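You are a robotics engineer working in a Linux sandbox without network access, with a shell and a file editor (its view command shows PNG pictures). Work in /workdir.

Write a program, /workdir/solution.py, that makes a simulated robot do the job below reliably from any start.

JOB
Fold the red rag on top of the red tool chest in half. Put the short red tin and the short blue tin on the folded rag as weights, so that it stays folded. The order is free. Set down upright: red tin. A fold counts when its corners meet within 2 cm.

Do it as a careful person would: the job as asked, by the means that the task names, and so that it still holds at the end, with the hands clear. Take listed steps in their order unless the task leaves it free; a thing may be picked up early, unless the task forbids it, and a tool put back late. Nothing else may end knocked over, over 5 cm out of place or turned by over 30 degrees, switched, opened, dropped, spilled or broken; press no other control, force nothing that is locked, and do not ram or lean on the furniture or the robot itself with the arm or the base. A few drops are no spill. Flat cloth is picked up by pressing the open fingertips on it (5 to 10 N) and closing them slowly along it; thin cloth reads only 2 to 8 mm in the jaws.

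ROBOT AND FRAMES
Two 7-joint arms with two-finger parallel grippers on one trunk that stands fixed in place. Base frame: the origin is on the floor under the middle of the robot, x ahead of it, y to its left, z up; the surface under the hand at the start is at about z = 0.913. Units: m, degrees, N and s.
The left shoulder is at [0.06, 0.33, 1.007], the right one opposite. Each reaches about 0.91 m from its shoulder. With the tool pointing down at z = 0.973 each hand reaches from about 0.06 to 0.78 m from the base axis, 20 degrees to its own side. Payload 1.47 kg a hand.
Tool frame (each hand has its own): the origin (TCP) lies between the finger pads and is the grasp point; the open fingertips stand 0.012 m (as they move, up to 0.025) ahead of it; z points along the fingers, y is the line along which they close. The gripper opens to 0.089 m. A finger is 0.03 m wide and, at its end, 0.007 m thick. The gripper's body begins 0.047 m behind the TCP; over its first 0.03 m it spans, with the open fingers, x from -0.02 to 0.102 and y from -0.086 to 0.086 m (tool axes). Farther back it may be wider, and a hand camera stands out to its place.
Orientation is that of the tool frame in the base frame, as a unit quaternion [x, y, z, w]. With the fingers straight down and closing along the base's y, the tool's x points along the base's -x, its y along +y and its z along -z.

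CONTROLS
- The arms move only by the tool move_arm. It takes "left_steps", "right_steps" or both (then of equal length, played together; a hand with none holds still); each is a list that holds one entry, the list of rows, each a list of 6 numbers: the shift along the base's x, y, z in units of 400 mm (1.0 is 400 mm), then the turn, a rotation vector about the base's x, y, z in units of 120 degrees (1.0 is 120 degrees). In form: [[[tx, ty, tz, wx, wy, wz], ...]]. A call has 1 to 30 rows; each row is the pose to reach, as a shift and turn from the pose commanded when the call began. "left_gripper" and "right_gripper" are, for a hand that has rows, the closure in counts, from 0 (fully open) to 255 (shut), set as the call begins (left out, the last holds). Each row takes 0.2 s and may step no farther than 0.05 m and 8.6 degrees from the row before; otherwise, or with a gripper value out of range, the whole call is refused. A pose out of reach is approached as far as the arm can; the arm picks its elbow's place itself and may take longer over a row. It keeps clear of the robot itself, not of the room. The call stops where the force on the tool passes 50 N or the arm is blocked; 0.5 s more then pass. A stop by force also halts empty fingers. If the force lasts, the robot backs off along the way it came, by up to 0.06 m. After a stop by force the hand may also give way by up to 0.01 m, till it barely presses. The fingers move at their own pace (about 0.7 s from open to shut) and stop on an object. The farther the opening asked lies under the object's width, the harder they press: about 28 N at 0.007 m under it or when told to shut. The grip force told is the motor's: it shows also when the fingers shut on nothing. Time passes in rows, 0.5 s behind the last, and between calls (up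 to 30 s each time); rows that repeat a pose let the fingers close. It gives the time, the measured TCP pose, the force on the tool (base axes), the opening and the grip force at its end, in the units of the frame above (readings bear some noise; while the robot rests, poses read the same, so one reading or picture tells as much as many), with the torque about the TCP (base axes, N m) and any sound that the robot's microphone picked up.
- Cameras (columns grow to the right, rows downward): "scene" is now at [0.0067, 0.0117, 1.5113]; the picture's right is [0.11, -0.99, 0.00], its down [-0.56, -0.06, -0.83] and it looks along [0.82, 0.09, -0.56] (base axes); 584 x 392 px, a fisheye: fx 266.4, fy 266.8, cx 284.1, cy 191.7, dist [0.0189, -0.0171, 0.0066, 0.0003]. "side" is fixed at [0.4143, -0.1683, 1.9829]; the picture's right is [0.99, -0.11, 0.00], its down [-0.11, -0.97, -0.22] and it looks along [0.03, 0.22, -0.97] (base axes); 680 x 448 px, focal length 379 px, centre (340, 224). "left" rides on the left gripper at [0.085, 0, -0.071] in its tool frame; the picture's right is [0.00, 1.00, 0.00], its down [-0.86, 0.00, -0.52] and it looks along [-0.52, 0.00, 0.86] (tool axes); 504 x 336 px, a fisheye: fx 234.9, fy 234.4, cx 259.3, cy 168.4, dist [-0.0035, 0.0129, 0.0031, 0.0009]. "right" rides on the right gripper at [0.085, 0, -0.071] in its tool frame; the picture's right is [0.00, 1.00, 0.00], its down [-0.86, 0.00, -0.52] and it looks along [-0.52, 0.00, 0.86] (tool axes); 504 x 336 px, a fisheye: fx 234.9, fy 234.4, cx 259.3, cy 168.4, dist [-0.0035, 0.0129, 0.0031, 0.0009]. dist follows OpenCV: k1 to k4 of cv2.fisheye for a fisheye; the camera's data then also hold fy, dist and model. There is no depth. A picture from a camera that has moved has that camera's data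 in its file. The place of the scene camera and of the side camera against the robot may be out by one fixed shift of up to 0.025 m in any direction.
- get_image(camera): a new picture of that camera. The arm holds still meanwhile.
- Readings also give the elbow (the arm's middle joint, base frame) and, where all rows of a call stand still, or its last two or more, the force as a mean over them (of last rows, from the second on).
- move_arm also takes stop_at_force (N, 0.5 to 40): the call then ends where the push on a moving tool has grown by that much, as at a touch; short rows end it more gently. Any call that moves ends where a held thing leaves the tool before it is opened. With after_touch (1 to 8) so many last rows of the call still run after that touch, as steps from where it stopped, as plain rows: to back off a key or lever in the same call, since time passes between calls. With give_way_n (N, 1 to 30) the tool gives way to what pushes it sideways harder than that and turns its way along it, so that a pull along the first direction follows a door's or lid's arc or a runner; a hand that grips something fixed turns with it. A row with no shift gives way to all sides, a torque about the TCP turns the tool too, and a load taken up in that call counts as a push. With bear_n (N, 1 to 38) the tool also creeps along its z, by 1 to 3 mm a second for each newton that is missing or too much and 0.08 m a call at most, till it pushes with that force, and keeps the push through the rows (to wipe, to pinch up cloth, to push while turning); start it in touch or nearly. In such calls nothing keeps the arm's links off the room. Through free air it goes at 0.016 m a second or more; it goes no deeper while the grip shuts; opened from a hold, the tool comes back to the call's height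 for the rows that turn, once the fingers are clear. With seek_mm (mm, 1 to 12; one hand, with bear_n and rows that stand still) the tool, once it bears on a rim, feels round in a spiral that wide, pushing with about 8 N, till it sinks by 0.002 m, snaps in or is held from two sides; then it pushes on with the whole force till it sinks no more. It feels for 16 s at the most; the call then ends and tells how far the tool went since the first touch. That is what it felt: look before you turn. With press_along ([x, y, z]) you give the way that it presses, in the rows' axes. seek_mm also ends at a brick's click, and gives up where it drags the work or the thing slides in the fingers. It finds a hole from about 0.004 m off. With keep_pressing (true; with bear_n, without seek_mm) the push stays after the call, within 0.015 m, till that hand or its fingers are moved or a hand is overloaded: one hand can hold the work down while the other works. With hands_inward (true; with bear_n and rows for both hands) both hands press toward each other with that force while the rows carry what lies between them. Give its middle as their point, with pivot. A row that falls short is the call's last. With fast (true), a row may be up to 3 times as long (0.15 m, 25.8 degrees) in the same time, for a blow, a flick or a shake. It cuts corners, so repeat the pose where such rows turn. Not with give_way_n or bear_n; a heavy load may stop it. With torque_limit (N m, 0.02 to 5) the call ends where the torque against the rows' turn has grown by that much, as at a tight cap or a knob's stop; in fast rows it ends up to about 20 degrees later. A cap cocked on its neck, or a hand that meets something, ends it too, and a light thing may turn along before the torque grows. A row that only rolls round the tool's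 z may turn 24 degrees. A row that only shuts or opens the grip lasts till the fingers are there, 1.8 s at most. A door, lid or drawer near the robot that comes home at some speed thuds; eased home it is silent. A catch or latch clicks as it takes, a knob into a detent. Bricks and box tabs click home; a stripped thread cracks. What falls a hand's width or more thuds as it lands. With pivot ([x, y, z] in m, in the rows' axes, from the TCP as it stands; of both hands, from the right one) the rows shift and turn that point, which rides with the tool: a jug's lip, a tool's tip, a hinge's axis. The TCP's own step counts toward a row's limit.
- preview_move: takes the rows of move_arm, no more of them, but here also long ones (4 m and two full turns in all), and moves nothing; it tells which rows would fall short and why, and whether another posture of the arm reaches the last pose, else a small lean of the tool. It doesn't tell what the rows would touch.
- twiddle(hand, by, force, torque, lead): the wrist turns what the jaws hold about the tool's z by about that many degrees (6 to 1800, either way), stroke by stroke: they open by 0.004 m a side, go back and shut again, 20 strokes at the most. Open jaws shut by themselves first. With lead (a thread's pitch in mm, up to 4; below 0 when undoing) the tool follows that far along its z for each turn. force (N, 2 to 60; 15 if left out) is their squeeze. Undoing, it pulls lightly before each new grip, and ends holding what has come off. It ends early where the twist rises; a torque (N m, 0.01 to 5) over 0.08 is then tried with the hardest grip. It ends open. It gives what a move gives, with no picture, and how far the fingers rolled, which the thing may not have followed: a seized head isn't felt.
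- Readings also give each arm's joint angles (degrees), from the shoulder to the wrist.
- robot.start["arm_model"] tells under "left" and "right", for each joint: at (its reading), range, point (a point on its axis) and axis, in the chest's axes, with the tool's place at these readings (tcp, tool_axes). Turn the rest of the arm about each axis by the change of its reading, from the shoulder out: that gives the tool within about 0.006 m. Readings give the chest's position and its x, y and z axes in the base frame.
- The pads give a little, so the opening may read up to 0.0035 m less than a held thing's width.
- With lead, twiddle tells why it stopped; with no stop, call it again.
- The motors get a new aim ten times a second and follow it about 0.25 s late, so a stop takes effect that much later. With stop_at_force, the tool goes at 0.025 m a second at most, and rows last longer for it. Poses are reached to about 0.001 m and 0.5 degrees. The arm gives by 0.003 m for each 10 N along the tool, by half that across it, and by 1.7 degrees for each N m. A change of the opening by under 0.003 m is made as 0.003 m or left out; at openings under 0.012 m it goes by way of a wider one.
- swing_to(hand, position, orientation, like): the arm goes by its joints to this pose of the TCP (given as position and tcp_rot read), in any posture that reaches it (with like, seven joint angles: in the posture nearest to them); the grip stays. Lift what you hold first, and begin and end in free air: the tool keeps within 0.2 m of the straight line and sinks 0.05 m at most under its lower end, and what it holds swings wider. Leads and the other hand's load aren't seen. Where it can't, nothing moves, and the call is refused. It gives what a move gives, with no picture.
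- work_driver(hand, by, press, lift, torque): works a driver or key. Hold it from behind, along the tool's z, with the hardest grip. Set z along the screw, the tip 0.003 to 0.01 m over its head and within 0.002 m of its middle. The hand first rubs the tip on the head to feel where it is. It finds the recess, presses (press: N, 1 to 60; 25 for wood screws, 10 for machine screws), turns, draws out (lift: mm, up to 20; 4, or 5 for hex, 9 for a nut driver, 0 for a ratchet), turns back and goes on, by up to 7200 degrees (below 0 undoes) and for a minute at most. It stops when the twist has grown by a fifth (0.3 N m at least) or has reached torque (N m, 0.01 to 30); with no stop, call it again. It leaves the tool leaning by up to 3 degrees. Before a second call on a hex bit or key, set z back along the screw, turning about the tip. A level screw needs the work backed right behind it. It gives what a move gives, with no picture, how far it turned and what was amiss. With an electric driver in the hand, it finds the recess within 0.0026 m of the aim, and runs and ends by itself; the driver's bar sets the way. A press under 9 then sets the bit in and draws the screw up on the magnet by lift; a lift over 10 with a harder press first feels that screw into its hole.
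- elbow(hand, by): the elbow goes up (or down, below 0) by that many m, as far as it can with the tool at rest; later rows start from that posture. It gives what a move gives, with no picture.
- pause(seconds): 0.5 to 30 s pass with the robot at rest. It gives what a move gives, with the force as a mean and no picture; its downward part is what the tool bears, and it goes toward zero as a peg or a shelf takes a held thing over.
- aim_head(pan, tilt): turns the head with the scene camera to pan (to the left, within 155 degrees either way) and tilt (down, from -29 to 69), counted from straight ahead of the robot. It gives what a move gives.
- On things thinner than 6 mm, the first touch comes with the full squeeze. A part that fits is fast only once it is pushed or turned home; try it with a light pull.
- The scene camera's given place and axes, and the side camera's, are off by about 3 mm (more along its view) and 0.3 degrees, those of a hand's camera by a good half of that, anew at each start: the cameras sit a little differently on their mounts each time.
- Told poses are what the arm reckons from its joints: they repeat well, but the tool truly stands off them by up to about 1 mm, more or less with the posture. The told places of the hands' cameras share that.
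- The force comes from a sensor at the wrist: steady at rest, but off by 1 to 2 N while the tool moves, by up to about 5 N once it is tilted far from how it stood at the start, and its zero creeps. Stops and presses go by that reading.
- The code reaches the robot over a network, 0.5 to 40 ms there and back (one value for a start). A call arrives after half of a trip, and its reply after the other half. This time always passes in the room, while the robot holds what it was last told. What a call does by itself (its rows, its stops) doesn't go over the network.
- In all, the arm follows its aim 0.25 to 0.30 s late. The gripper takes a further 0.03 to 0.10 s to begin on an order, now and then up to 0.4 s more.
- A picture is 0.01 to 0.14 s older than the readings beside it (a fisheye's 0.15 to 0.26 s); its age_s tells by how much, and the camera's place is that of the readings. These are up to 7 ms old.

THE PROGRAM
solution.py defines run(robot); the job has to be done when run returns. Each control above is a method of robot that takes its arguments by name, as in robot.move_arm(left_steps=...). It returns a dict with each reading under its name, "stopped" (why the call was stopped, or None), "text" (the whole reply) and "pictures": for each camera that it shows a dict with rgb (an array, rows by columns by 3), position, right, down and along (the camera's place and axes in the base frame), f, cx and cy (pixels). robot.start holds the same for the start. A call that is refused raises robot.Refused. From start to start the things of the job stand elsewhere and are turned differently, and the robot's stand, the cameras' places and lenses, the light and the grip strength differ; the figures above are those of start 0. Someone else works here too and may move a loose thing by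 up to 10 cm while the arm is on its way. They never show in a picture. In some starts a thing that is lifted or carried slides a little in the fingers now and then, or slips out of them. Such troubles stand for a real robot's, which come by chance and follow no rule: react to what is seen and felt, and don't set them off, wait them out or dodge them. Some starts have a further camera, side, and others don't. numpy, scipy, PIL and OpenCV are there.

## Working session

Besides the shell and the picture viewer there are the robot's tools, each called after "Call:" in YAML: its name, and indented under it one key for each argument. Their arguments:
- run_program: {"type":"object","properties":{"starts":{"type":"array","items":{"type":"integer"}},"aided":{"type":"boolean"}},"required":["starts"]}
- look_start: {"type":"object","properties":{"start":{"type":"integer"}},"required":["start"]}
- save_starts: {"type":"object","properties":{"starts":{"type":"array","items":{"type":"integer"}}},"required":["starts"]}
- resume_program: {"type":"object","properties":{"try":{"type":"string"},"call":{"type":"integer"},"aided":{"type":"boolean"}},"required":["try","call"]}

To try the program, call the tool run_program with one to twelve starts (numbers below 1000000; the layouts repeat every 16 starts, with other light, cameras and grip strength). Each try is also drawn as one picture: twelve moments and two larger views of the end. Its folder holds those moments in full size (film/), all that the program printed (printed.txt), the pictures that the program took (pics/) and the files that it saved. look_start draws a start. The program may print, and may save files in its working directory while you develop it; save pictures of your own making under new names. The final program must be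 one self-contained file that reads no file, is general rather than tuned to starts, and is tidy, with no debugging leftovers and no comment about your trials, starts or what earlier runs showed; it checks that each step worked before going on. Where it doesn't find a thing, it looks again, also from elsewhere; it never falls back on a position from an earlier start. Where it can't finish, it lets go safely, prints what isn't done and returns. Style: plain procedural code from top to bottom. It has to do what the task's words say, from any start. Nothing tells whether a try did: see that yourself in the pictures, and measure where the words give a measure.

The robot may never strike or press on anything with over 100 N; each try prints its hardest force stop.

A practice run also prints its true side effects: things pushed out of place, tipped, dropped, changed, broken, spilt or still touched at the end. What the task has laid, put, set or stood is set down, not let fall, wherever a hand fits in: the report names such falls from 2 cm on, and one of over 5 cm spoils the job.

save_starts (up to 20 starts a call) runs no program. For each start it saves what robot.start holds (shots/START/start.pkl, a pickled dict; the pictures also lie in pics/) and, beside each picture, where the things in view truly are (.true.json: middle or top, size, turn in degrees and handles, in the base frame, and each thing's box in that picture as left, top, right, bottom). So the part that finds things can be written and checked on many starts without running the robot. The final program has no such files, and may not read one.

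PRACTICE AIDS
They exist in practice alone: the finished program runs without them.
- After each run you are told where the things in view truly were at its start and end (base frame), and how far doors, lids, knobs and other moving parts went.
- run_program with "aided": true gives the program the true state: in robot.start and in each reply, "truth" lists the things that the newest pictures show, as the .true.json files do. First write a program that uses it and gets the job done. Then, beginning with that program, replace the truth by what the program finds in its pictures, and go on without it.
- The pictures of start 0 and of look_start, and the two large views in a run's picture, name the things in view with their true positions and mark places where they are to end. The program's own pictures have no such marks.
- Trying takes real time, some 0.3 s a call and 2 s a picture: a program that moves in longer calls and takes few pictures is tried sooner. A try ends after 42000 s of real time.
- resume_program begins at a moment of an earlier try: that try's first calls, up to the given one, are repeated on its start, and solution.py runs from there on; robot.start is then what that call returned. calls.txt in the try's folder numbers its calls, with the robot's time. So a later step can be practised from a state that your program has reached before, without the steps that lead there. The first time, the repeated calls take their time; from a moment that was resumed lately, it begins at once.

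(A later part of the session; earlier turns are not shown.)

Call:
run_program:
  starts: [2000,2001]

```text
start 2000: the program ran to its end; ended at 227 s after 124 calls; force stops 0; side effects: none; picture: runs/035_start2000/film.png
truly, at the start (base frame, m): shop rag middle [0.569, -0.051, 0.914], its own corners [[0.665, 0.149, 0.914], [0.38, 0.048, 0.914], [0.476, -0.241, 0.914], [0.761, -0.139, 0.914]], 100% lying open; mechanic's chest top top [0.57, 0.1, 0.913], turned -90.0 degrees; paste tin middle [0.683, 0.319, 0.948], turned -74.0 degrees; tips tin middle [0.418, 0.42, 0.938], turned 66.0 degrees; wax tin middle [0.53, 0.411, 0.943], turned 180.0 degrees; mechanic chest wrenches drawer middle [0.496, 0.1, 0.836], slid to 0.0 (shut 0.0, open 0.344)
truly, at the end (base frame, m): shop rag middle [0.646, -0.022, 0.915], its own corners [[0.67, 0.15, 0.914], [0.669, 0.146, 0.923], [0.761, -0.14, 0.922], [0.754, -0.143, 0.914]], 53% lying open; mechanic's chest top top [0.57, 0.1, 0.913], turned -90.0 degrees; paste tin middle [0.637, 0.023, 0.95], turned -74.0 degrees; tips tin middle [0.664, -0.066, 0.94], turned 70.0 degrees; wax tin middle [0.53, 0.411, 0.943], turned 180.0 degrees; tip twenty drawer middle [0.679, -0.62, 1.229], slid to 0.0 (shut 0.0, open 0.144); tip five drawer middle [0.679, -0.62, 1.085], slid to 0.0 (shut 0.0, open 0.144)
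truly, parts that move: mechanic chest wrenches drawer slides from 0 (shut) to 344 (open) mm: 0 at the start, 0 to 0 on the way, 0 at the end; tip twelve drawer slides from 0 (shut) to 144 (open) mm: 0 at the start, 0 to 0 on the way, 0 at the end; tip five drawer slides from 0 (shut) to 144 (open) mm: 0 at the start, 0 to 0 on the way, 0 at the end; mechanic chest sockets drawer slides from 0 (shut) to 344 (open) mm: 0 at the start, 0 to 0 on the way, 0 at the end; mechanic chest drills drawer slides from 0 (shut) to 344 (open) mm: 0 at the start, 0 to 0 on the way, 0 at the end; mechanic chest files drawer slides from 0 (shut) to 344 (open) mm: 0 at the start, 0 to 0 on the way, 0 at the end; mechanic chest clamps drawer slides from 0 (shut) to 344 (open) mm: 0 at the start, 0 to 0 on the way, 0 at the end; tip twenty drawer slides from 0 (shut) to 144 (open) mm: 0 at the start, 0 to 0 on the way, 0 at the end
Setback: the red tin is not in the fingers
Done: the rag is folded and both tins stand on it.

start 2001: the program ran to its end; ended at 198 s after 102 calls; force stops 0; side effects: none; picture: runs/035_start2001/film.png
truly, at the start (base frame, m): shop rag middle [0.569, -0.101, 0.914], its own corners [[0.665, 0.099, 0.914], [0.38, -0.002, 0.914], [0.476, -0.291, 0.914], [0.761, -0.19, 0.914]], 100% lying open; mechanic's chest top top [0.57, 0.05, 0.913], turned -90.0 degrees; paste tin middle [0.401, 0.363, 0.948], turned -100.0 degrees; tips tin middle [0.769, 0.361, 0.938], turned -4.0 degrees; mechanic chest wrenches drawer middle [0.496, 0.05, 0.836], slid to 0.0 (shut 0.0, open 0.344); wax tin middle [0.61, 0.33, 0.943], turned 180.0 degrees
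truly, at the end (base frame, m): shop rag middle [0.658, -0.067, 0.915], its own corners [[0.687, 0.105, 0.914], [0.684, 0.099, 0.926], [0.767, -0.19, 0.923], [0.76, -0.189, 0.914]], 53% lying open; mechanic's chest top top [0.57, 0.05, 0.913], turned -90.0 degrees; paste tin middle [0.67, -0.112, 0.95], turned -101.0 degrees; tips tin middle [0.648, -0.025, 0.94], turned -40.0 degrees; wax tin middle [0.61, 0.33, 0.943], turned 180.0 degrees
truly, parts that move: mechanic chest wrenches drawer slides from 0 (shut) to 344 (open) mm: 0 at the start, 0 to 0 on the way, 0 at the end; mechanic chest sockets drawer slides from 0 (shut) to 344 (open) mm: 0 at the start, 0 to 0 on the way, 0 at the end; mechanic chest drills drawer slides from 0 (shut) to 344 (open) mm: 0 at the start, 0 to 0 on the way, 0 at the end; mechanic chest files drawer slides from 0 (shut) to 344 (open) mm: 0 at the start, 0 to 0 on the way, 0 at the end; tip five drawer slides from 0 (shut) to 144 (open) mm: 0 at the start, 0 to 0 on the way, 0 at the end; mechanic chest clamps drawer slides from 0 (shut) to 344 (open) mm: 0 at the start, 0 to 0 on the way, 0 at the end
Done: the rag is folded and both tins stand on it.
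```

```bash
cd /workdir && cp solution.py solution_v35.py
```

```text
(no output)
```

Call:
run_program:
  starts: [2002,2003,2004,2005,2006,2007,2008]

```text
start 2002: the program ran to its end; ended at 242 s after 126 calls; force stops 0; side effects: none; picture: runs/036_start2002/film.png
truly, at the start (base frame, m): shop rag middle [0.569, -0.051, 0.914], its own corners [[0.665, 0.149, 0.914], [0.38, 0.048, 0.914], [0.476, -0.241, 0.914], [0.761, -0.14, 0.914]], 100% lying open; mechanic's chest top top [0.57, 0.1, 0.913], turned -90.0 degrees; paste tin middle [0.526, 0.225, 0.948], turned 21.0 degrees; tips tin middle [0.671, 0.225, 0.938], turned 174.0 degrees; mechanic chest wrenches drawer middle [0.496, 0.1, 0.836], slid to 0.0 (shut 0.0, open 0.344); wax tin middle [0.602, 0.38, 0.943], turned 180.0 degrees
truly, at the end (base frame, m): shop rag middle [0.653, -0.014, 0.915], its own corners [[0.675, 0.155, 0.914], [0.685, 0.154, 0.923], [0.768, -0.135, 0.922], [0.753, -0.139, 0.914]], 55% lying open; mechanic's chest top top [0.57, 0.1, 0.913], turned -90.0 degrees; paste tin middle [0.644, 0.033, 0.95], turned 18.0 degrees; tips tin middle [0.672, -0.061, 0.94], turned 158.0 degrees; wax tin middle [0.602, 0.38, 0.943], turned 180.0 degrees; tip twelve drawer middle [0.679, -0.62, 1.157], slid to 0.0 (shut 0.0, open 0.144); tip twenty drawer middle [0.679, -0.62, 1.229], slid to 0.0 (shut 0.0, open 0.144); tip five drawer middle [0.679, -0.62, 1.085], slid to 0.0 (shut 0.0, open 0.144)
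truly, parts that move: mechanic chest wrenches drawer slides from 0 (shut) to 344 (open) mm: 0 at the start, 0 to 0 on the way, 0 at the end; tip twelve drawer slides from 0 (shut) to 144 (open) mm: 0 at the start, 0 to 0 on the way, 0 at the end; tip twenty drawer slides from 0 (shut) to 144 (open) mm: 0 at the start, 0 to 0 on the way, 0 at the end; tip five drawer slides from 0 (shut) to 144 (open) mm: 0 at the start, 0 to 0 on the way, 0 at the end; mechanic chest sockets drawer slides from 0 (shut) to 344 (open) mm: 0 at the start, 0 to 0 on the way, 0 at the end; mechanic chest drills drawer slides from 0 (shut) to 344 (open) mm: 0 at the start, 0 to 0 on the way, 0 at the end; mechanic chest files drawer slides from 0 (shut) to 344 (open) mm: 0 at the start, 0 to 0 on the way, 0 at the end; mechanic chest clamps drawer slides from 0 (shut) to 344 (open) mm: 0 at the start, 0 to 0 on the way, 0 at the end
Setback: the blue tin is not in the fingers
Done: the rag is folded and both tins stand on it.

start 2003: the program ran to its end; ended at 434 s after 198 calls; force stops 0; side effects: none; picture: runs/036_start2003/film.png
truly, at the start (base frame, m): shop rag middle [0.519, -0.101, 0.914], its own corners [[0.615, 0.099, 0.914], [0.33, -0.002, 0.914], [0.426, -0.291, 0.914], [0.711, -0.19, 0.914]], 100% lying open; mechanic's chest top top [0.52, 0.05, 0.913], turned -90.0 degrees; paste tin middle [0.677, 0.201, 0.948], turned 113.0 degrees; tips tin middle [0.69, 0.131, 0.938], turned 175.0 degrees; mechanic chest wrenches drawer middle [0.446, 0.05, 0.836], slid to 0.0 (shut 0.0, open 0.344); wax tin middle [0.613, 0.33, 0.943], turned 180.0 degrees; tee hex key middle [0.71, -0.075, 1.398], turned -90.0 degrees; tee hex key middle [0.71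, 0.09, 1.401], turned -90.0 degrees; tee hex key middle [0.71, 0.255, 1.404], turned -90.0 degrees; tee hex key middle [0.71, -0.24, 1.395], turned -90.0 degrees
truly, at the end (base frame, m): shop rag middle [0.599, -0.058, 0.915], its own corners [[0.623, 0.112, 0.914], [0.635, 0.107, 0.92], [0.714, -0.18, 0.921], [0.7, -0.182, 0.914]], 54% lying open; mechanic's chest top top [0.52, 0.05, 0.913], turned -90.0 degrees; paste tin middle [0.593, -0.014, 0.95], turned -89.0 degrees; tips tin middle [0.619, -0.104, 0.94], turned 179.0 degrees; wax tin middle [0.613, 0.33, 0.943], turned 180.0 degrees; tip five drawer middle [0.629, -0.67, 1.085], slid to 0.0 (shut 0.0, open 0.144)
truly, parts that move: mechanic chest wrenches drawer slides from 0 (shut) to 344 (open) mm: 0 at the start, 0 to 0 on the way, 0 at the end; tip twelve drawer slides from 0 (shut) to 144 (open) mm: 0 at the start, 0 to 0 on the way, 0 at the end; tip five drawer slides from 0 (shut) to 144 (open) mm: 0 at the start, 0 to 0 on the way, 0 at the end; mechanic chest sockets drawer slides from 0 (shut) to 344 (open) mm: 0 at the start, 0 to 0 on the way, 0 at the end; mechanic chest drills drawer slides from 0 (shut) to 344 (open) mm: 0 at the start, 0 to 0 on the way, 0 at the end; mechanic chest files drawer slides from 0 (shut) to 344 (open) mm: 0 at the start, 0 to 0 on the way, 0 at the end; mechanic chest clamps drawer slides from 0 (shut) to 344 (open) mm: 0 at the start, 0 to 0 on the way, 0 at the end; tip twenty drawer slides from 0 (shut) to 144 (open) mm: 0 at the start, 0 to 0 on the way, 0 at the end
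Done: the rag is folded and both tins stand on it.

start 2004: the program ran to its end; ended at 198 s after 101 calls; force stops 0; side effects: none; picture: runs/036_start2004/film.png
truly, at the start (base frame, m): shop rag middle [0.569, -0.001, 0.914], its own corners [[0.665, 0.199, 0.914], [0.38, 0.098, 0.914], [0.476, -0.191, 0.914], [0.761, -0.09, 0.914]], 100% lying open; mechanic's chest top top [0.57, 0.15, 0.913], turned -90.0 degrees; paste tin middle [0.561, 0.349, 0.948], turned -77.0 degrees; tips tin middle [0.772, 0.252, 0.938], turned 144.0 degrees; mechanic chest wrenches drawer middle [0.496, 0.15, 0.836], slid to 0.0 (shut 0.0, open 0.344); wax tin middle [0.648, 0.43, 0.943], turned 180.0 degrees; mechanic chest sockets drawer middle [0.496, 0.15, 0.761], slid to 0.0 (shut 0.0, open 0.344)
truly, at the end (base frame, m): shop rag middle [0.646, 0.029, 0.915], its own corners [[0.67, 0.201, 0.914], [0.666, 0.196, 0.924], [0.76, -0.089, 0.923], [0.754, -0.091, 0.914]], 53% lying open; mechanic's chest top top [0.57, 0.15, 0.913], turned -90.0 degrees; paste tin middle [0.663, -0.014, 0.95], turned -79.0 degrees; tips tin middle [0.636, 0.07, 0.94], turned 57.0 degrees; wax tin middle [0.648, 0.43, 0.943], turned 180.0 degrees; tip twelve drawer middle [0.679, -0.57, 1.157], slid to 0.0 (shut 0.0, open 0.144); tip twenty drawer middle [0.679, -0.57, 1.229], slid to 0.0 (shut 0.0, open 0.144); tip five drawer middle [0.679, -0.57, 1.085], slid to 0.0 (shut 0.0, open 0.144); shroud five drawer middle [0.679, -0.57, 1.301], slid to 0.0 (shut 0.0, open 0.144); mechanic chest wrenches drawer middle [0.496, 0.15, 0.836], slid to 0.0 (shut 0.0, open 0.344)
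truly, parts that move: mechanic chest wrenches drawer slides from 0 (shut) to 344 (open) mm: 0 at the start, 0 to 0 on the way, 0 at the end; mechanic chest sockets drawer slides from 0 (shut) to 344 (open) mm: 0 at the start, 0 to 0 on the way, 0 at the end; tip twelve drawer slides from 0 (shut) to 144 (open) mm: 0 at the start, 0 to 0 on the way, 0 at the end; tip twenty drawer slides from 0 (shut) to 144 (open) mm: 0 at the start, 0 to 0 on the way, 0 at the end; tip five drawer slides from 0 (shut) to 144 (open) mm: 0 at the start, 0 to 0 on the way, 0 at the end; mechanic chest drills drawer slides from 0 (shut) to 344 (open) mm: 0 at the start, 0 to 0 on the way, 0 at the end; mechanic chest files drawer slides from 0 (shut) to 344 (open) mm: 0 at the start, 0 to 0 on the way, 0 at the end; mechanic chest clamps drawer slides from 0 (shut) to 344 (open) mm: 0 at the start, 0 to 0 on the way, 0 at the end
Done: the rag is folded and both tins stand on it.

start 2005: the program ran to its end; ended at 181 s after 100 calls; force stops 0; side effects: none; picture: runs/036_start2005/film.png
truly, at the start (base frame, m): shop rag middle [0.519, -0.051, 0.914], its own corners [[0.615, 0.149, 0.914], [0.33, 0.048, 0.914], [0.426, -0.241, 0.914], [0.711, -0.14, 0.914]], 100% lying open; mechanic's chest top top [0.52, 0.1, 0.913], turned -90.0 degrees; paste tin middle [0.359, 0.359, 0.948], turned -14.0 degrees; tips tin middle [0.563, 0.229, 0.938], turned -129.0 degrees; wax tin middle [0.48, 0.44, 0.943], turned 180.0 degrees; mechanic chest wrenches drawer middle [0.446, 0.1, 0.836], slid to 0.0 (shut 0.0, open 0.344); mechanic chest sockets drawer middle [0.446, 0.1, 0.761], slid to 0.0 (shut 0.0, open 0.344); tee hex key middle [0.71, -0.025, 1.398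], turned -90.0 degrees; tee hex key middle [0.71, -0.19, 1.395], turned -90.0 degrees
truly, at the end (base frame, m): shop rag middle [0.601, -0.014, 0.915], its own corners [[0.63, 0.157, 0.914], [0.629, 0.153, 0.925], [0.713, -0.137, 0.921], [0.703, -0.139, 0.914]], 53% lying open; mechanic's chest top top [0.52, 0.1, 0.913], turned -90.0 degrees; paste tin middle [0.616, -0.056, 0.95], turned -14.0 degrees; tips tin middle [0.593, 0.035, 0.94], turned -128.0 degrees; wax tin middle [0.48, 0.44, 0.943], turned 180.0 degrees; tip five drawer middle [0.629, -0.62, 1.085], slid to 0.0 (shut 0.0, open 0.144); mechanic chest wrenches drawer middle [0.446, 0.1, 0.836], slid to 0.0 (shut 0.0, open 0.344)
truly, parts that move: mechanic chest wrenches drawer slides from 0 (shut) to 344 (open) mm: 0 at the start, 0 to 0 on the way, 0 at the end; mechanic chest sockets drawer slides from 0 (shut) to 344 (open) mm: 0 at the start, 0 to 0 on the way, 0 at the end; tip five drawer slides from 0 (shut) to 144 (open) mm: 0 at the start, 0 to 0 on the way, 0 at the end; shroud five drawer slides from 0 (shut) to 144 (open) mm: 0 at the start, 0 to 0 on the way, 0 at the end; shroud twelve drawer slides from 0 (shut) to 144 (open) mm: 0 at the start, 0 to 0 on the way, 0 at the end; mechanic chest drills drawer slides from 0 (shut) to 344 (open) mm: 0 at the start, 0 to 0 on the way, 0 at the end; mechanic chest files drawer slides from 0 (shut) to 344 (open) mm: 0 at the start, 0 to 0 on the way, 0 at the end; mechanic chest clamps drawer slides from 0 (shut) to 344 (open) mm: 0 at the start, 0 to 0 on the way, 0 at the end
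Done: the rag is folded and both tins stand on it.

start 2006: the program ran to its end; ended at 243 s after 125 calls; force stops 0; side effects: none; picture: runs/036_start2006/film.png
truly, at the start (base frame, m): shop rag middle [0.569, -0.001, 0.914], its own corners [[0.665, 0.199, 0.914], [0.38, 0.098, 0.914], [0.476, -0.191, 0.914], [0.761, -0.09, 0.914]], 100% lying open; mechanic's chest top top [0.57, 0.15, 0.913], turned -90.0 degrees; paste tin middle [0.648, 0.272, 0.948], turned 154.0 degrees; tips tin middle [0.57, 0.407, 0.938], turned 49.0 degrees; mechanic chest wrenches drawer middle [0.496, 0.15, 0.836], slid to 0.0 (shut 0.0, open 0.344); wax tin middle [0.651, 0.43, 0.943], turned 180.0 degrees
truly, at the end (base frame, m): shop rag middle [0.647, 0.029, 0.915], its own corners [[0.666, 0.201, 0.914], [0.658, 0.194, 0.924], [0.765, -0.087, 0.922], [0.756, -0.089, 0.914]], 53% lying open; mechanic's chest top top [0.57, 0.15, 0.913], turned -90.0 degrees; paste tin middle [0.636, 0.072, 0.95], turned 135.0 degrees; tips tin middle [0.662, -0.012, 0.94], turned 50.0 degrees; wax tin middle [0.651, 0.43, 0.943], turned 180.0 degrees; tip twelve drawer middle [0.679, -0.57, 1.157], slid to 0.0 (shut 0.0, open 0.144); tip twenty drawer middle [0.679, -0.57, 1.229], slid to 0.0 (shut 0.0, open 0.144); tip five drawer middle [0.679, -0.57, 1.085], slid to 0.0 (shut 0.0, open 0.144); mechanic chest wrenches drawer middle [0.496, 0.15, 0.836], slid to 0.0 (shut 0.0, open 0.344); shroud five drawer middle [0.679, -0.57, 1.301], slid to 0.0 (shut 0.0, open 0.144)
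truly, parts that move: mechanic chest wrenches drawer slides from 0 (shut) to 344 (open) mm: 0 at the start, 0 to 0 on the way, 0 at the end; tip twelve drawer slides from 0 (shut) to 144 (open) mm: 0 at the start, 0 to 0 on the way, 0 at the end; tip twenty drawer slides from 0 (shut) to 144 (open) mm: 0 at the start, 0 to 0 on the way, 0 at the end; tip five drawer slides from 0 (shut) to 144 (open) mm: 0 at the start, 0 to 0 on the way, 0 at the end; shroud five drawer slides from 0 (shut) to 144 (open) mm: 0 at the start, 0 to 0 on the way, 0 at the end; mechanic chest sockets drawer slides from 0 (shut) to 344 (open) mm: 0 at the start, 0 to 0 on the way, 0 at the end; mechanic chest drills drawer slides from 0 (shut) to 344 (open) mm: 0 at the start, 0 to 0 on the way, 0 at the end; mechanic chest files drawer slides from 0 (shut) to 344 (open) mm: 0 at the start, 0 to 0 on the way, 0 at the end
Setback: the red tin is not in the fingers
Done: the rag is folded and both tins stand on it.

start 2007: the program ran to its end; ended at 241 s after 126 calls; force stops 0; side effects: none; picture: runs/036_start2007/film.png
truly, at the start (base frame, m): shop rag middle [0.569, -0.101, 0.914], its own corners [[0.665, 0.099, 0.914], [0.38, -0.002, 0.914], [0.476, -0.291, 0.914], [0.761, -0.19, 0.914]], 100% lying open; mechanic's chest top top [0.57, 0.05, 0.913], turned -90.0 degrees; paste tin middle [0.584, 0.32, 0.948], turned -125.0 degrees; tips tin middle [0.754, 0.176, 0.938], turned -124.0 degrees; mechanic chest wrenches drawer middle [0.496, 0.05, 0.836], slid to 0.0 (shut 0.0, open 0.344); tee hex key middle [0.76, -0.075, 1.398], turned -90.0 degrees; tee hex key middle [0.76, -0.24, 1.395], turned -90.0 degrees
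truly, at the end (base frame, m): shop rag middle [0.656, -0.066, 0.915], its own corners [[0.68, 0.104, 0.914], [0.686, 0.103, 0.922], [0.767, -0.187, 0.923], [0.759, -0.189, 0.914]], 54% lying open; mechanic's chest top top [0.57, 0.05, 0.913], turned -90.0 degrees; paste tin middle [0.671, -0.111, 0.95], turned -122.0 degrees; tips tin middle [0.653, -0.029, 0.94], turned -142.0 degrees; wax tin middle [0.694, 0.33, 0.943], turned 180.0 degrees
truly, parts that move: mechanic chest wrenches drawer slides from 0 (shut) to 344 (open) mm: 0 at the start, 0 to 0 on the way, 0 at the end; mechanic chest sockets drawer slides from 0 (shut) to 344 (open) mm: 0 at the start, 0 to 0 on the way, 0 at the end; mechanic chest drills drawer slides from 0 (shut) to 344 (open) mm: 0 at the start, 0 to 0 on the way, 0 at the end; mechanic chest files drawer slides from 0 (shut) to 344 (open) mm: 0 at the start, 0 to 0 on the way, 0 at the end; tip five drawer slides from 0 (shut) to 144 (open) mm: 0 at the start, 0 to 0 on the way, 0 at the end; mechanic chest clamps drawer slides from 0 (shut) to 344 (open) mm: 0 at the start, 0 to 0 on the way, 0 at the end
Setback: the red tin is not in the fingers
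Done: the rag is folded and both tins stand on it.

start 2008: the program ran to its end; ended at 183 s after 99 calls; force stops 0; side effects: none; picture: runs/036_start2008/film.png
truly, at the start (base frame, m): shop rag middle [0.519, -0.051, 0.914], its own corners [[0.615, 0.149, 0.914], [0.33, 0.048, 0.914], [0.426, -0.241, 0.914], [0.711, -0.139, 0.914]], 100% lying open; mechanic's chest top top [0.52, 0.1, 0.913], turned -90.0 degrees; paste tin middle [0.381, 0.284, 0.948], turned -67.0 degrees; tips tin middle [0.664, 0.244, 0.938], turned 163.0 degrees; mechanic chest wrenches drawer middle [0.446, 0.1, 0.836], slid to 0.0 (shut 0.0, open 0.344); wax tin middle [0.581, 0.38, 0.943], turned 180.0 degrees; mechanic chest sockets drawer middle [0.446, 0.1, 0.761], slid to 0.0 (shut 0.0, open 0.344); tee hex key middle [0.71, -0.19, 1.395], turned -90.0 degrees; tee hex key middle [0.71, -0.025, 1.398], turned -90.0 degrees
truly, at the end (base frame, m): shop rag middle [0.605, -0.01, 0.915], its own corners [[0.632, 0.16, 0.914], [0.641, 0.156, 0.922], [0.714, -0.134, 0.922], [0.705, -0.134, 0.914]], 54% lying open; mechanic's chest top top [0.52, 0.1, 0.913], turned -90.0 degrees; paste tin middle [0.62, -0.059, 0.95], turned -65.0 degrees; tips tin middle [0.596, 0.035, 0.94], turned 163.0 degrees; wax tin middle [0.581, 0.38, 0.943], turned 180.0 degrees; tip five drawer middle [0.629, -0.62, 1.085], slid to 0.0 (shut 0.0, open 0.144); mechanic chest wrenches drawer middle [0.446, 0.1, 0.836], slid to 0.0 (shut 0.0, open 0.344)
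truly, parts that move: mechanic chest wrenches drawer slides from 0 (shut) to 344 (open) mm: 0 at the start, 0 to 0 on the way, 0 at the end; mechanic chest sockets drawer slides from 0 (shut) to 344 (open) mm: 0 at the start, 0 to 0 on the way, 0 at the end; tip twelve drawer slides from 0 (shut) to 144 (open) mm: 0 at the start, 0 to 0 on the way, 0 at the end; tip twenty drawer slides from 0 (shut) to 144 (open) mm: 0 at the start, 0 to 0 on the way, 0 at the end; tip five drawer slides from 0 (shut) to 144 (open) mm: 0 at the start, 0 to 0 on the way, 0 at the end; shroud twelve drawer slides from 0 (shut) to 144 (open) mm: 0 at the start, 0 to 0 on the way, 0 at the end; mechanic chest drills drawer slides from 0 (shut) to 344 (open) mm: 0 at the start, 0 to 0 on the way, 0 at the end; mechanic chest files drawer slides from 0 (shut) to 344 (open) mm: 0 at the start, 0 to 0 on the way, 0 at the end
Done: the rag is folded and both tins stand on it.
```

```bash
cd /workdir && cmp solution.py solution_v35.py && wc solution.py && ls runs | tail -12
```

```text
  926  5850 45837 solution.py
032_start1035
033_start1008
034_start1075
035_start2000
035_start2001
036_start2002
036_start2003
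036_start2004
036_start2005
036_start2006
036_start2007
036_start2008
```

Call:
run_program:
  starts: [2009,2010,2011,2012,2013,2014,2015]

```text
start 2009: the program ran to its end; ended at 223 s after 124 calls; force stops 0; side effects: none; picture: runs/037_start2009/film.png
truly, at the start (base frame, m): shop rag middle [0.569, -0.101, 0.914], its own corners [[0.665, 0.099, 0.914], [0.38, -0.002, 0.914], [0.476, -0.291, 0.914], [0.761, -0.189, 0.914]], 100% lying open; mechanic's chest top top [0.57, 0.05, 0.913], turned -90.0 degrees; paste tin middle [0.444, 0.193, 0.948], turned 33.0 degrees; tips tin middle [0.617, 0.3, 0.938], turned 177.0 degrees; wax tin middle [0.53, 0.284, 0.943], turned 180.0 degrees; mechanic chest wrenches drawer middle [0.496, 0.05, 0.836], slid to 0.0 (shut 0.0, open 0.344); mechanic chest sockets drawer middle [0.496, 0.05, 0.761], slid to 0.0 (shut 0.0, open 0.344)
truly, at the end (base frame, m): shop rag middle [0.653, -0.067, 0.915], its own corners [[0.688, 0.103, 0.914], [0.687, 0.098, 0.925], [0.759, -0.194, 0.922], [0.751, -0.195, 0.914]], 53% lying open; mechanic's chest top top [0.57, 0.05, 0.913], turned -90.0 degrees; paste tin middle [0.669, -0.116, 0.95], turned 41.0 degrees; tips tin middle [0.645, -0.021, 0.94], turned 159.0 degrees; wax tin middle [0.53, 0.284, 0.943], turned 180.0 degrees
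truly, parts that move: mechanic chest wrenches drawer slides from 0 (shut) to 344 (open) mm: 0 at the start, 0 to 0 on the way, 0 at the end; mechanic chest sockets drawer slides from 0 (shut) to 344 (open) mm: 0 at the start, 0 to 0 on the way, 0 at the end; mechanic chest drills drawer slides from 0 (shut) to 344 (open) mm: 0 at the start, 0 to 0 on the way, 0 at the end; mechanic chest files drawer slides from 0 (shut) to 344 (open) mm: 0 at the start, 0 to 0 on the way, 0 at the end; tip five drawer slides from 0 (shut) to 144 (open) mm: 0 at the start, 0 to 0 on the way, 0 at the end; mechanic chest clamps drawer slides from 0 (shut) to 344 (open) mm: 0 at the start, 0 to 0 on the way, 0 at the end
Setback: a move was stopped: stopped in row 7 (right hand): the held thing left the tool; the commanded pose is now the measured one
Done: the rag is folded and both tins stand on it.

start 2010: the program ran to its end; ended at 284 s after 151 calls; force stops 0; side effects: none; picture: runs/037_start2010/film.png
truly, at the start (base frame, m): shop rag middle [0.519, -0.001, 0.914], its own corners [[0.615, 0.199, 0.914], [0.33, 0.098, 0.914], [0.426, -0.191, 0.914], [0.711, -0.09, 0.914]], 100% lying open; mechanic's chest top top [0.52, 0.15, 0.913], turned -90.0 degrees; paste tin middle [0.345, 0.391, 0.948], turned 58.0 degrees; tips tin middle [0.671, 0.272, 0.938], turned 41.0 degrees; wax tin middle [0.48, 0.397, 0.943], turned 180.0 degrees; mechanic chest wrenches drawer middle [0.446, 0.15, 0.836], slid to 0.0 (shut 0.0, open 0.344); tee hex key middle [0.71, 0.025, 1.398], turned -90.0 degrees; tee hex key middle [0.71, -0.14, 1.395], turned -90.0 degrees; mechanic chest sockets drawer middle [0.446, 0.15, 0.761], slid to 0.0 (shut 0.0, open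 0.344)
truly, at the end (base frame, m): shop rag middle [0.593, 0.032, 0.915], its own corners [[0.61, 0.201, 0.914], [0.625, 0.203, 0.92], [0.709, -0.084, 0.924], [0.692, -0.092, 0.914]], 56% lying open; mechanic's chest top top [0.52, 0.15, 0.913], turned -90.0 degrees; paste tin middle [0.614, -0.01, 0.95], turned 54.0 degrees; tips tin middle [0.586, 0.08, 0.94], turned 51.0 degrees; wax tin middle [0.48, 0.397, 0.943], turned 180.0 degrees; tip twelve drawer middle [0.629, -0.57, 1.157], slid to 0.0 (shut 0.0, open 0.144); tip twenty drawer middle [0.629, -0.57, 1.229], slid to 0.0 (shut 0.0, open 0.144); tip five drawer middle [0.629, -0.57, 1.085], slid to 0.0 (shut 0.0, open 0.144); shroud five drawer middle [0.629, -0.57, 1.301], slid to 0.0 (shut 0.0, open 0.144); mechanic chest wrenches drawer middle [0.446, 0.15, 0.836], slid to 0.0 (shut 0.0, open 0.344); shroud twelve drawer middle [0.629, -0.57, 1.373], slid to 0.0 (shut 0.0, open 0.144); tip fourteen drawer middle [0.629, -0.69, 1.157], slid to 0.0 (shut 0.0, open 0.144)
truly, parts that move: mechanic chest wrenches drawer slides from 0 (shut) to 344 (open) mm: 0 at the start, 0 to 0 on the way, 0 at the end; mechanic chest sockets drawer slides from 0 (shut) to 344 (open) mm: 0 at the start, 0 to 0 on the way, 0 at the end; tip twelve drawer slides from 0 (shut) to 144 (open) mm: 0 at the start, 0 to 0 on the way, 0 at the end; tip five drawer slides from 0 (shut) to 144 (open) mm: 0 at the start, 0 to 0 on the way, 0 at the end; shroud twelve drawer slides from 0 (shut) to 144 (open) mm: 0 at the start, 0 to 0 on the way, 0 at the end; mechanic chest drills drawer slides from 0 (shut) to 344 (open) mm: 0 at the start, 0 to 0 on the way, 0 at the end; mechanic chest files drawer slides from 0 (shut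) to 344 (open) mm: 0 at the start, 0 to 0 on the way, 0 at the end; mechanic chest clamps drawer slides from 0 (shut) to 344 (open) mm: 0 at the start, 0 to 0 on the way, 0 at the end
Setback: a corner of the rag was missed
Setback: a move was stopped: stopped in row 5 (left hand): the force on the tool changed by as much as was asked; the commanded pose now lies on the row's line, as far along as the tool got
Done: the rag is folded and both tins stand on it.

start 2011: the program ran to its end; ended at 311 s after 177 calls; force stops 0; side effects: none; picture: runs/037_start2011/film.png
truly, at the start (base frame, m): shop rag middle [0.569, -0.101, 0.914], its own corners [[0.665, 0.099, 0.914], [0.38, -0.002, 0.914], [0.476, -0.291, 0.914], [0.761, -0.19, 0.914]], 100% lying open; mechanic's chest top top [0.57, 0.05, 0.913], turned -90.0 degrees; paste tin middle [0.403, 0.15, 0.948], turned 51.0 degrees; tips tin middle [0.62, 0.218, 0.938], turned -111.0 degrees; mechanic chest wrenches drawer middle [0.496, 0.05, 0.836], slid to 0.0 (shut 0.0, open 0.344); wax tin middle [0.661, 0.33, 0.943], turned 180.0 degrees
truly, at the end (base frame, m): shop rag middle [0.656, -0.068, 0.915], its own corners [[0.676, 0.103, 0.914], [0.681, 0.101, 0.922], [0.77, -0.187, 0.924], [0.763, -0.188, 0.914]], 54% lying open; mechanic's chest top top [0.57, 0.05, 0.913], turned -90.0 degrees; paste tin middle [0.679, -0.113, 0.95], turned 53.0 degrees; tips tin middle [0.65, -0.023, 0.94], turned -114.0 degrees; wax tin middle [0.661, 0.33, 0.943], turned 180.0 degrees
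truly, parts that move: mechanic chest wrenches drawer slides from 0 (shut) to 344 (open) mm: 0 at the start, 0 to 0 on the way, 0 at the end; mechanic chest sockets drawer slides from 0 (shut) to 344 (open) mm: 0 at the start, 0 to 0 on the way, 0 at the end; mechanic chest drills drawer slides from 0 (shut) to 344 (open) mm: 0 at the start, 0 to 0 on the way, 0 at the end; mechanic chest files drawer slides from 0 (shut) to 344 (open) mm: 0 at the start, 0 to 0 on the way, 0 at the end; tip five drawer slides from 0 (shut) to 144 (open) mm: 0 at the start, 0 to 0 on the way, 0 at the end; mechanic chest clamps drawer slides from 0 (shut) to 344 (open) mm: 0 at the start, 0 to 0 on the way, 0 at the end
Setback: a move was stopped: stopped in row 10 (right hand): the held thing left the tool; the commanded pose is now the measured one
Setback: a move was stopped: stopped in row 8 (right hand): the held thing left the tool; the commanded pose is now the measured one
Setback: a move was stopped: stopped in row 9 (left hand): the held thing left the tool; the commanded pose is now the measured one
Done: the rag is folded and both tins stand on it.

start 2012: the program ran to its end; ended at 226 s after 123 calls; force stops 0; side effects: none; picture: runs/037_start2012/film.png
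truly, at the start (base frame, m): shop rag middle [0.569, -0.101, 0.914], its own corners [[0.665, 0.099, 0.914], [0.38, -0.002, 0.914], [0.476, -0.291, 0.914], [0.761, -0.19, 0.914]], 100% lying open; mechanic's chest top top [0.57, 0.05, 0.913], turned -90.0 degrees; paste tin middle [0.418, 0.212, 0.948], turned -168.0 degrees; tips tin middle [0.588, 0.325, 0.938], turned 173.0 degrees; wax tin middle [0.431, 0.33, 0.943], turned 180.0 degrees; tee hex key middle [0.76, -0.075, 1.398], turned -90.0 degrees; mechanic chest wrenches drawer middle [0.496, 0.05, 0.836], slid to 0.0 (shut 0.0, open 0.344)
truly, at the end (base frame, m): shop rag middle [0.655, -0.066, 0.915], its own corners [[0.678, 0.105, 0.914], [0.679, 0.101, 0.925], [0.77, -0.187, 0.922], [0.759, -0.188, 0.914]], 53% lying open; mechanic's chest top top [0.57, 0.05, 0.913], turned -90.0 degrees; paste tin middle [0.672, -0.111, 0.95], turned -165.0 degrees; tips tin middle [0.645, -0.02, 0.94], turned 173.0 degrees; wax tin middle [0.431, 0.33, 0.943], turned 180.0 degrees
truly, parts that move: mechanic chest wrenches drawer slides from 0 (shut) to 344 (open) mm: 0 at the start, 0 to 0 on the way, 0 at the end; mechanic chest sockets drawer slides from 0 (shut) to 344 (open) mm: 0 at the start, 0 to 0 on the way, 0 at the end; mechanic chest drills drawer slides from 0 (shut) to 344 (open) mm: 0 at the start, 0 to 0 on the way, 0 at the end; mechanic chest files drawer slides from 0 (shut) to 344 (open) mm: 0 at the start, 0 to 0 on the way, 0 at the end; tip five drawer slides from 0 (shut) to 144 (open) mm: 0 at the start, 0 to 0 on the way, 0 at the end; mechanic chest clamps drawer slides from 0 (shut) to 344 (open) mm: 0 at the start, 0 to 0 on the way, 0 at the end
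Setback: the blue tin is not in the fingers
Done: the rag is folded and both tins stand on it.

start 2013: the program ran to its end; ended at 361 s after 202 calls; force stops 0; side effects: none; picture: runs/037_start2013/film.png
truly, at the start (base frame, m): shop rag middle [0.569, -0.051, 0.914], its own corners [[0.665, 0.149, 0.914], [0.38, 0.048, 0.914], [0.476, -0.241, 0.914], [0.761, -0.14, 0.914]], 100% lying open; mechanic's chest top top [0.57, 0.1, 0.913], turned -90.0 degrees; paste tin middle [0.528, 0.296, 0.948], turned 109.0 degrees; tips tin middle [0.638, 0.318, 0.938], turned 123.0 degrees; wax tin middle [0.436, 0.38, 0.943], turned 180.0 degrees; mechanic chest wrenches drawer middle [0.496, 0.1, 0.836], slid to 0.0 (shut 0.0, open 0.344); tee hex key middle [0.76, -0.025, 1.398], turned -90.0 degrees
truly, at the end (base frame, m): shop rag middle [0.636, -0.016, 0.915], its own corners [[0.649, 0.155, 0.914], [0.662, 0.154, 0.917], [0.758, -0.128, 0.922], [0.744, -0.134, 0.914]], 54% lying open; mechanic's chest top top [0.57, 0.1, 0.913], turned -90.0 degrees; paste tin middle [0.655, -0.058, 0.95], turned 108.0 degrees; tips tin middle [0.625, 0.032, 0.94], turned 127.0 degrees; wax tin middle [0.436, 0.38, 0.943], turned 180.0 degrees; tip twelve drawer middle [0.679, -0.62, 1.157], slid to 0.0 (shut 0.0, open 0.144); tip twenty drawer middle [0.679, -0.62, 1.229], slid to 0.0 (shut 0.0, open 0.144); tip five drawer middle [0.679, -0.62, 1.085], slid to 0.0 (shut 0.0, open 0.144)
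truly, parts that move: mechanic chest wrenches drawer slides from 0 (shut) to 344 (open) mm: 0 at the start, 0 to 0 on the way, 0 at the end; tip twelve drawer slides from 0 (shut) to 144 (open) mm: 0 at the start, 0 to 0 on the way, 0 at the end; tip twenty drawer slides from 0 (shut) to 144 (open) mm: 0 at the start, 0 to 0 on the way, 0 at the end; tip five drawer slides from 0 (shut) to 144 (open) mm: 0 at the start, 0 to 0 on the way, 0 at the end; mechanic chest sockets drawer slides from 0 (shut) to 344 (open) mm: 0 at the start, 0 to 0 on the way, 0 at the end; mechanic chest drills drawer slides from 0 (shut) to 344 (open) mm: 0 at the start, 0 to 0 on the way, 0 at the end; mechanic chest files drawer slides from 0 (shut) to 344 (open) mm: 0 at the start, 0 to 0 on the way, 0 at the end; mechanic chest clamps drawer slides from 0 (shut) to 344 (open) mm: 0 at the start, 0 to 0 on the way, 0 at the end
Setback: a corner of the rag was missed
Setback: a move was stopped: stopped in row 5 (left hand): the held thing left the tool; the commanded pose is now the measured one
Setback: a move was stopped: stopped in row 6 (left hand): the held thing left the tool; the commanded pose is now the measured one
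Setback: a move was stopped: stopped in row 7 (left hand): the held thing left the tool; the commanded pose is now the measured one
Done: the rag is folded and both tins stand on it.

start 2014: the program ran to its end; ended at 258 s after 148 calls; force stops 0; side effects: none; picture: runs/037_start2014/film.png
truly, at the start (base frame, m): shop rag middle [0.519, -0.051, 0.914], its own corners [[0.615, 0.149, 0.914], [0.33, 0.048, 0.914], [0.426, -0.241, 0.914], [0.711, -0.14, 0.914]], 100% lying open; mechanic's chest top top [0.52, 0.1, 0.913], turned -90.0 degrees; paste tin middle [0.542, 0.199, 0.948], turned -63.0 degrees; tips tin middle [0.517, 0.389, 0.938], turned -18.0 degrees; wax tin middle [0.376, 0.38, 0.943], turned 180.0 degrees; mechanic chest wrenches drawer middle [0.446, 0.1, 0.836], slid to 0.0 (shut 0.0, open 0.344); mechanic chest sockets drawer middle [0.446, 0.1, 0.761], slid to 0.0 (shut 0.0, open 0.344)
truly, at the end (base frame, m): shop rag middle [0.607, -0.017, 0.915], its own corners [[0.641, 0.153, 0.914], [0.633, 0.146, 0.923], [0.712, -0.143, 0.923], [0.705, -0.143, 0.914]], 53% lying open; mechanic's chest top top [0.52, 0.1, 0.913], turned -90.0 degrees; paste tin middle [0.619, -0.061, 0.95], turned -62.0 degrees; tips tin middle [0.599, 0.033, 0.94], turned -24.0 degrees; wax tin middle [0.376, 0.38, 0.943], turned 180.0 degrees; tip five drawer middle [0.629, -0.62, 1.085], slid to 0.0 (shut 0.0, open 0.144); mechanic chest wrenches drawer middle [0.446, 0.1, 0.836], slid to 0.0 (shut 0.0, open 0.344)
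truly, parts that move: mechanic chest wrenches drawer slides from 0 (shut) to 344 (open) mm: 0 at the start, 0 to 0 on the way, 0 at the end; mechanic chest sockets drawer slides from 0 (shut) to 344 (open) mm: 0 at the start, 0 to 0 on the way, 0 at the end; tip five drawer slides from 0 (shut) to 144 (open) mm: 0 at the start, 0 to 0 on the way, 0 at the end; shroud twelve drawer slides from 0 (shut) to 144 (open) mm: 0 at the start, 0 to 0 on the way, 0 at the end; mechanic chest drills drawer slides from 0 (shut) to 344 (open) mm: 0 at the start, 0 to 0 on the way, 0 at the end; mechanic chest files drawer slides from 0 (shut) to 344 (open) mm: 0 at the start, 0 to 0 on the way, 0 at the end; mechanic chest clamps drawer slides from 0 (shut) to 344 (open) mm: 0 at the start, 0 to 0 on the way, 0 at the end
Setback: a move was stopped: stopped in row 10 (left hand): the held thing left the tool; the commanded pose is now the measured one
Setback: the blue tin is not in the fingers
Done: the rag is folded and both tins stand on it.

start 2015: the program ran to its end; ended at 199 s after 101 calls; force stops 0; side effects: none; picture: runs/037_start2015/film.png
truly, at the start (base frame, m): shop rag middle [0.569, -0.001, 0.914], its own corners [[0.665, 0.199, 0.914], [0.38, 0.098, 0.914], [0.476, -0.191, 0.914], [0.761, -0.09, 0.914]], 100% lying open; mechanic's chest top top [0.57, 0.15, 0.913], turned -90.0 degrees; paste tin middle [0.486, 0.426, 0.948], turned 150.0 degrees; tips tin middle [0.731, 0.291, 0.938], turned 135.0 degrees; wax tin middle [0.58, 0.43, 0.943], turned 180.0 degrees; mechanic chest wrenches drawer middle [0.496, 0.15, 0.836], slid to 0.0 (shut 0.0, open 0.344); mechanic chest sockets drawer middle [0.496, 0.15, 0.761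], slid to 0.0 (shut 0.0, open 0.344)
truly, at the end (base frame, m): shop rag middle [0.656, 0.037, 0.915], its own corners [[0.678, 0.208, 0.914], [0.686, 0.204, 0.923], [0.767, -0.082, 0.923], [0.76, -0.084, 0.914]], 54% lying open; mechanic's chest top top [0.57, 0.15, 0.913], turned -90.0 degrees; paste tin middle [0.645, 0.082, 0.95], turned 155.0 degrees; tips tin middle [0.675, -0.013, 0.94], turned 118.0 degrees; wax tin middle [0.58, 0.43, 0.943], turned 180.0 degrees; tip twelve drawer middle [0.679, -0.57, 1.157], slid to 0.0 (shut 0.0, open 0.144); tip twenty drawer middle [0.679, -0.57, 1.229], slid to 0.0 (shut 0.0, open 0.144); tip five drawer middle [0.679, -0.57, 1.085], slid to 0.0 (shut 0.0, open 0.144); mechanic chest wrenches drawer middle [0.496, 0.15, 0.836], slid to 0.0 (shut 0.0, open 0.344); shroud five drawer middle [0.679, -0.57, 1.301], slid to 0.0 (shut 0.0, open 0.144)
truly, parts that move: mechanic chest wrenches drawer slides from 0 (shut) to 344 (open) mm: 0 at the start, 0 to 0 on the way, 0 at the end; mechanic chest sockets drawer slides from 0 (shut) to 344 (open) mm: 0 at the start, 0 to 0 on the way, 0 at the end; tip twelve drawer slides from 0 (shut) to 144 (open) mm: 0 at the start, 0 to 0 on the way, 0 at the end; tip twenty drawer slides from 0 (shut) to 144 (open) mm: 0 at the start, 0 to 0 on the way, 0 at the end; tip five drawer slides from 0 (shut) to 144 (open) mm: 0 at the start, 0 to 0 on the way, 0 at the end; mechanic chest drills drawer slides from 0 (shut) to 344 (open) mm: 0 at the start, 0 to 0 on the way, 0 at the end; mechanic chest files drawer slides from 0 (shut) to 344 (open) mm: 0 at the start, 0 to 0 on the way, 0 at the end; mechanic chest clamps drawer slides from 0 (shut) to 344 (open) mm: 0 at the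 start, 0 to 0 on the way, 0 at the end
Done: the rag is folded and both tins stand on it.
```

```bash
cd /workdir && cat mont.py; ls runs/036_start2003/pics | tail -12; ls runs/036_start2003/film; for s in 2009 2010 2011 2012 2013 2014 2015; do echo == $s; cat runs/037_start$s/printed.txt; done; python3 - <<'E'
import numpy as np
C={2009:[[0.688, 0.103, 0.914], [0.687, 0.098, 0.925], [0.759, -0.194, 0.922], [0.751, -0.195, 0.914]],
2010:[[0.61, 0.201, 0.914], [0.625, 0.203, 0.92], [0.709, -0.084, 0.924], [0.692, -0.092, 0.914]],
2011:[[0.676, 0.103, 0.914], [0.681, 0.101, 0.922], [0.77, -0.187, 0.924], [0.763, -0.188, 0.914]],
2012:[[0.678, 0.105, 0.914], [0.679, 0.101, 0.925], [0.77, -0.187, 0.922], [0.759, -0.188, 0.914]],
2013:[[0.649, 0.155, 0.914], [0.662, 0.154, 0.917], [0.758, -0.128, 0.922], [0.744, -0.134, 0.914]],
2014:[[0.641, 0.153, 0.914], [0.633, 0.146, 0.923], [0.712, -0.143, 0.923], [0.705, -0.143, 0.914]],
2015:[[0.678, 0.208, 0.914], [0.686, 0.204, 0.923], [0.767, -0.082, 0.923], [0.76, -0.084, 0.914]]}
for k,c in C.items():
    c=np.array(c); print(k, (np.linalg.norm(c[0]-c[1])*1000).round(1),(np.linalg.norm(c[2]-c[3])*1000).round(1), (np.linalg.norm((c[0]-c[1])[:2])*1000).round(1),(np.linalg.norm((c[2]-c[3])[:2])*1000).round(1))
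E
```

```text
import pickle,cv2,numpy as np,sys
def mont(ims,cols):
    h=max(i.shape[0] for i in ims);w=max(i.shape[1] for i in ims)
    rows=(len(ims)+cols-1)//cols
    M=np.zeros((rows*h,cols*w,3),np.uint8)
    for k,i in enumerate(ims): M[k//cols*h:k//cols*h+i.shape[0],k%cols*w:k%cols*w+i.shape[1]]=i
    return M
def save(n,i): cv2.imwrite('/workdir/my/'+n,i[...,::-1])
if __name__=='__main__':
  for cam in ['left','scene','side']:
    ims=[]
    for s in range(16):
        d=pickle.load(open(f'shots/{s}/start.pkl','rb'))
        i=d['pictures'][cam]['rgb'].copy(); cv2.putText(i,str(s),(10,30),0,1,(255,255,0),2); ims.append(i)
    save(cam+'.png',mont(ims,4))
215_right.json
215_right.png
217_left.json
217_left.png
218_right.json
218_right.png
220_left.json
220_left.png
221_right.json
221_right.png
226_right.json
226_right.png
00_0s.png
01_16s.png
02_54s.png
03_75s.png
04_113s.png
05_139s.png
06_160s.png
07_209s.png
08_258s.png
09_307s.png
10_375s.png
11_434s.png
== 2009
Setback: a move was stopped: stopped in row 7 (right hand): the held thing left the tool; the commanded pose is now the measured one
Done: the rag is folded and both tins stand on it.
== 2010
Setback: a corner of the rag was missed
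Setback: a move was stopped: stopped in row 5 (left hand): the force on the tool changed by as much as was asked; the commanded pose now lies on the row's line, as far along as the tool got
Done: the rag is folded and both tins stand on it.
== 2011
Setback: a move was stopped: stopped in row 10 (right hand): the held thing left the tool; the commanded pose is now the measured one
Setback: a move was stopped: stopped in row 8 (right hand): the held thing left the tool; the commanded pose is now the measured one
Setback: a move was stopped: stopped in row 9 (left hand): the held thing left the tool; the commanded pose is now the measured one
Done: the rag is folded and both tins stand on it.
== 2012
Setback: the blue tin is not in the fingers
Done: the rag is folded and both tins stand on it.
== 2013
Setback: a corner of the rag was missed
Setback: a move was stopped: stopped in row 5 (left hand): the held thing left the tool; the commanded pose is now the measured one
Setback: a move was stopped: stopped in row 6 (left hand): the held thing left the tool; the commanded pose is now the measured one
Setback: a move was stopped: stopped in row 7 (left hand): the held thing left the tool; the commanded pose is now the measured one
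Done: the rag is folded and both tins stand on it.
== 2014
Setback: a move was stopped: stopped in row 10 (left hand): the held thing left the tool; the commanded pose is now the measured one
Setback: the blue tin is not in the fingers
Done: the rag is folded and both tins stand on it.
== 2015
Done: the rag is folded and both tins stand on it.
2009 12.1 11.4 5.1 8.1
2010 16.3 21.3 15.1 18.8
2011 9.6 12.2 5.4 7.1
2012 11.7 13.6 4.1 11.0
2013 13.4 17.2 13.0 15.2
2014 13.9 11.4 10.6 7.0
2015 12.7 11.6 8.9 7.3
```

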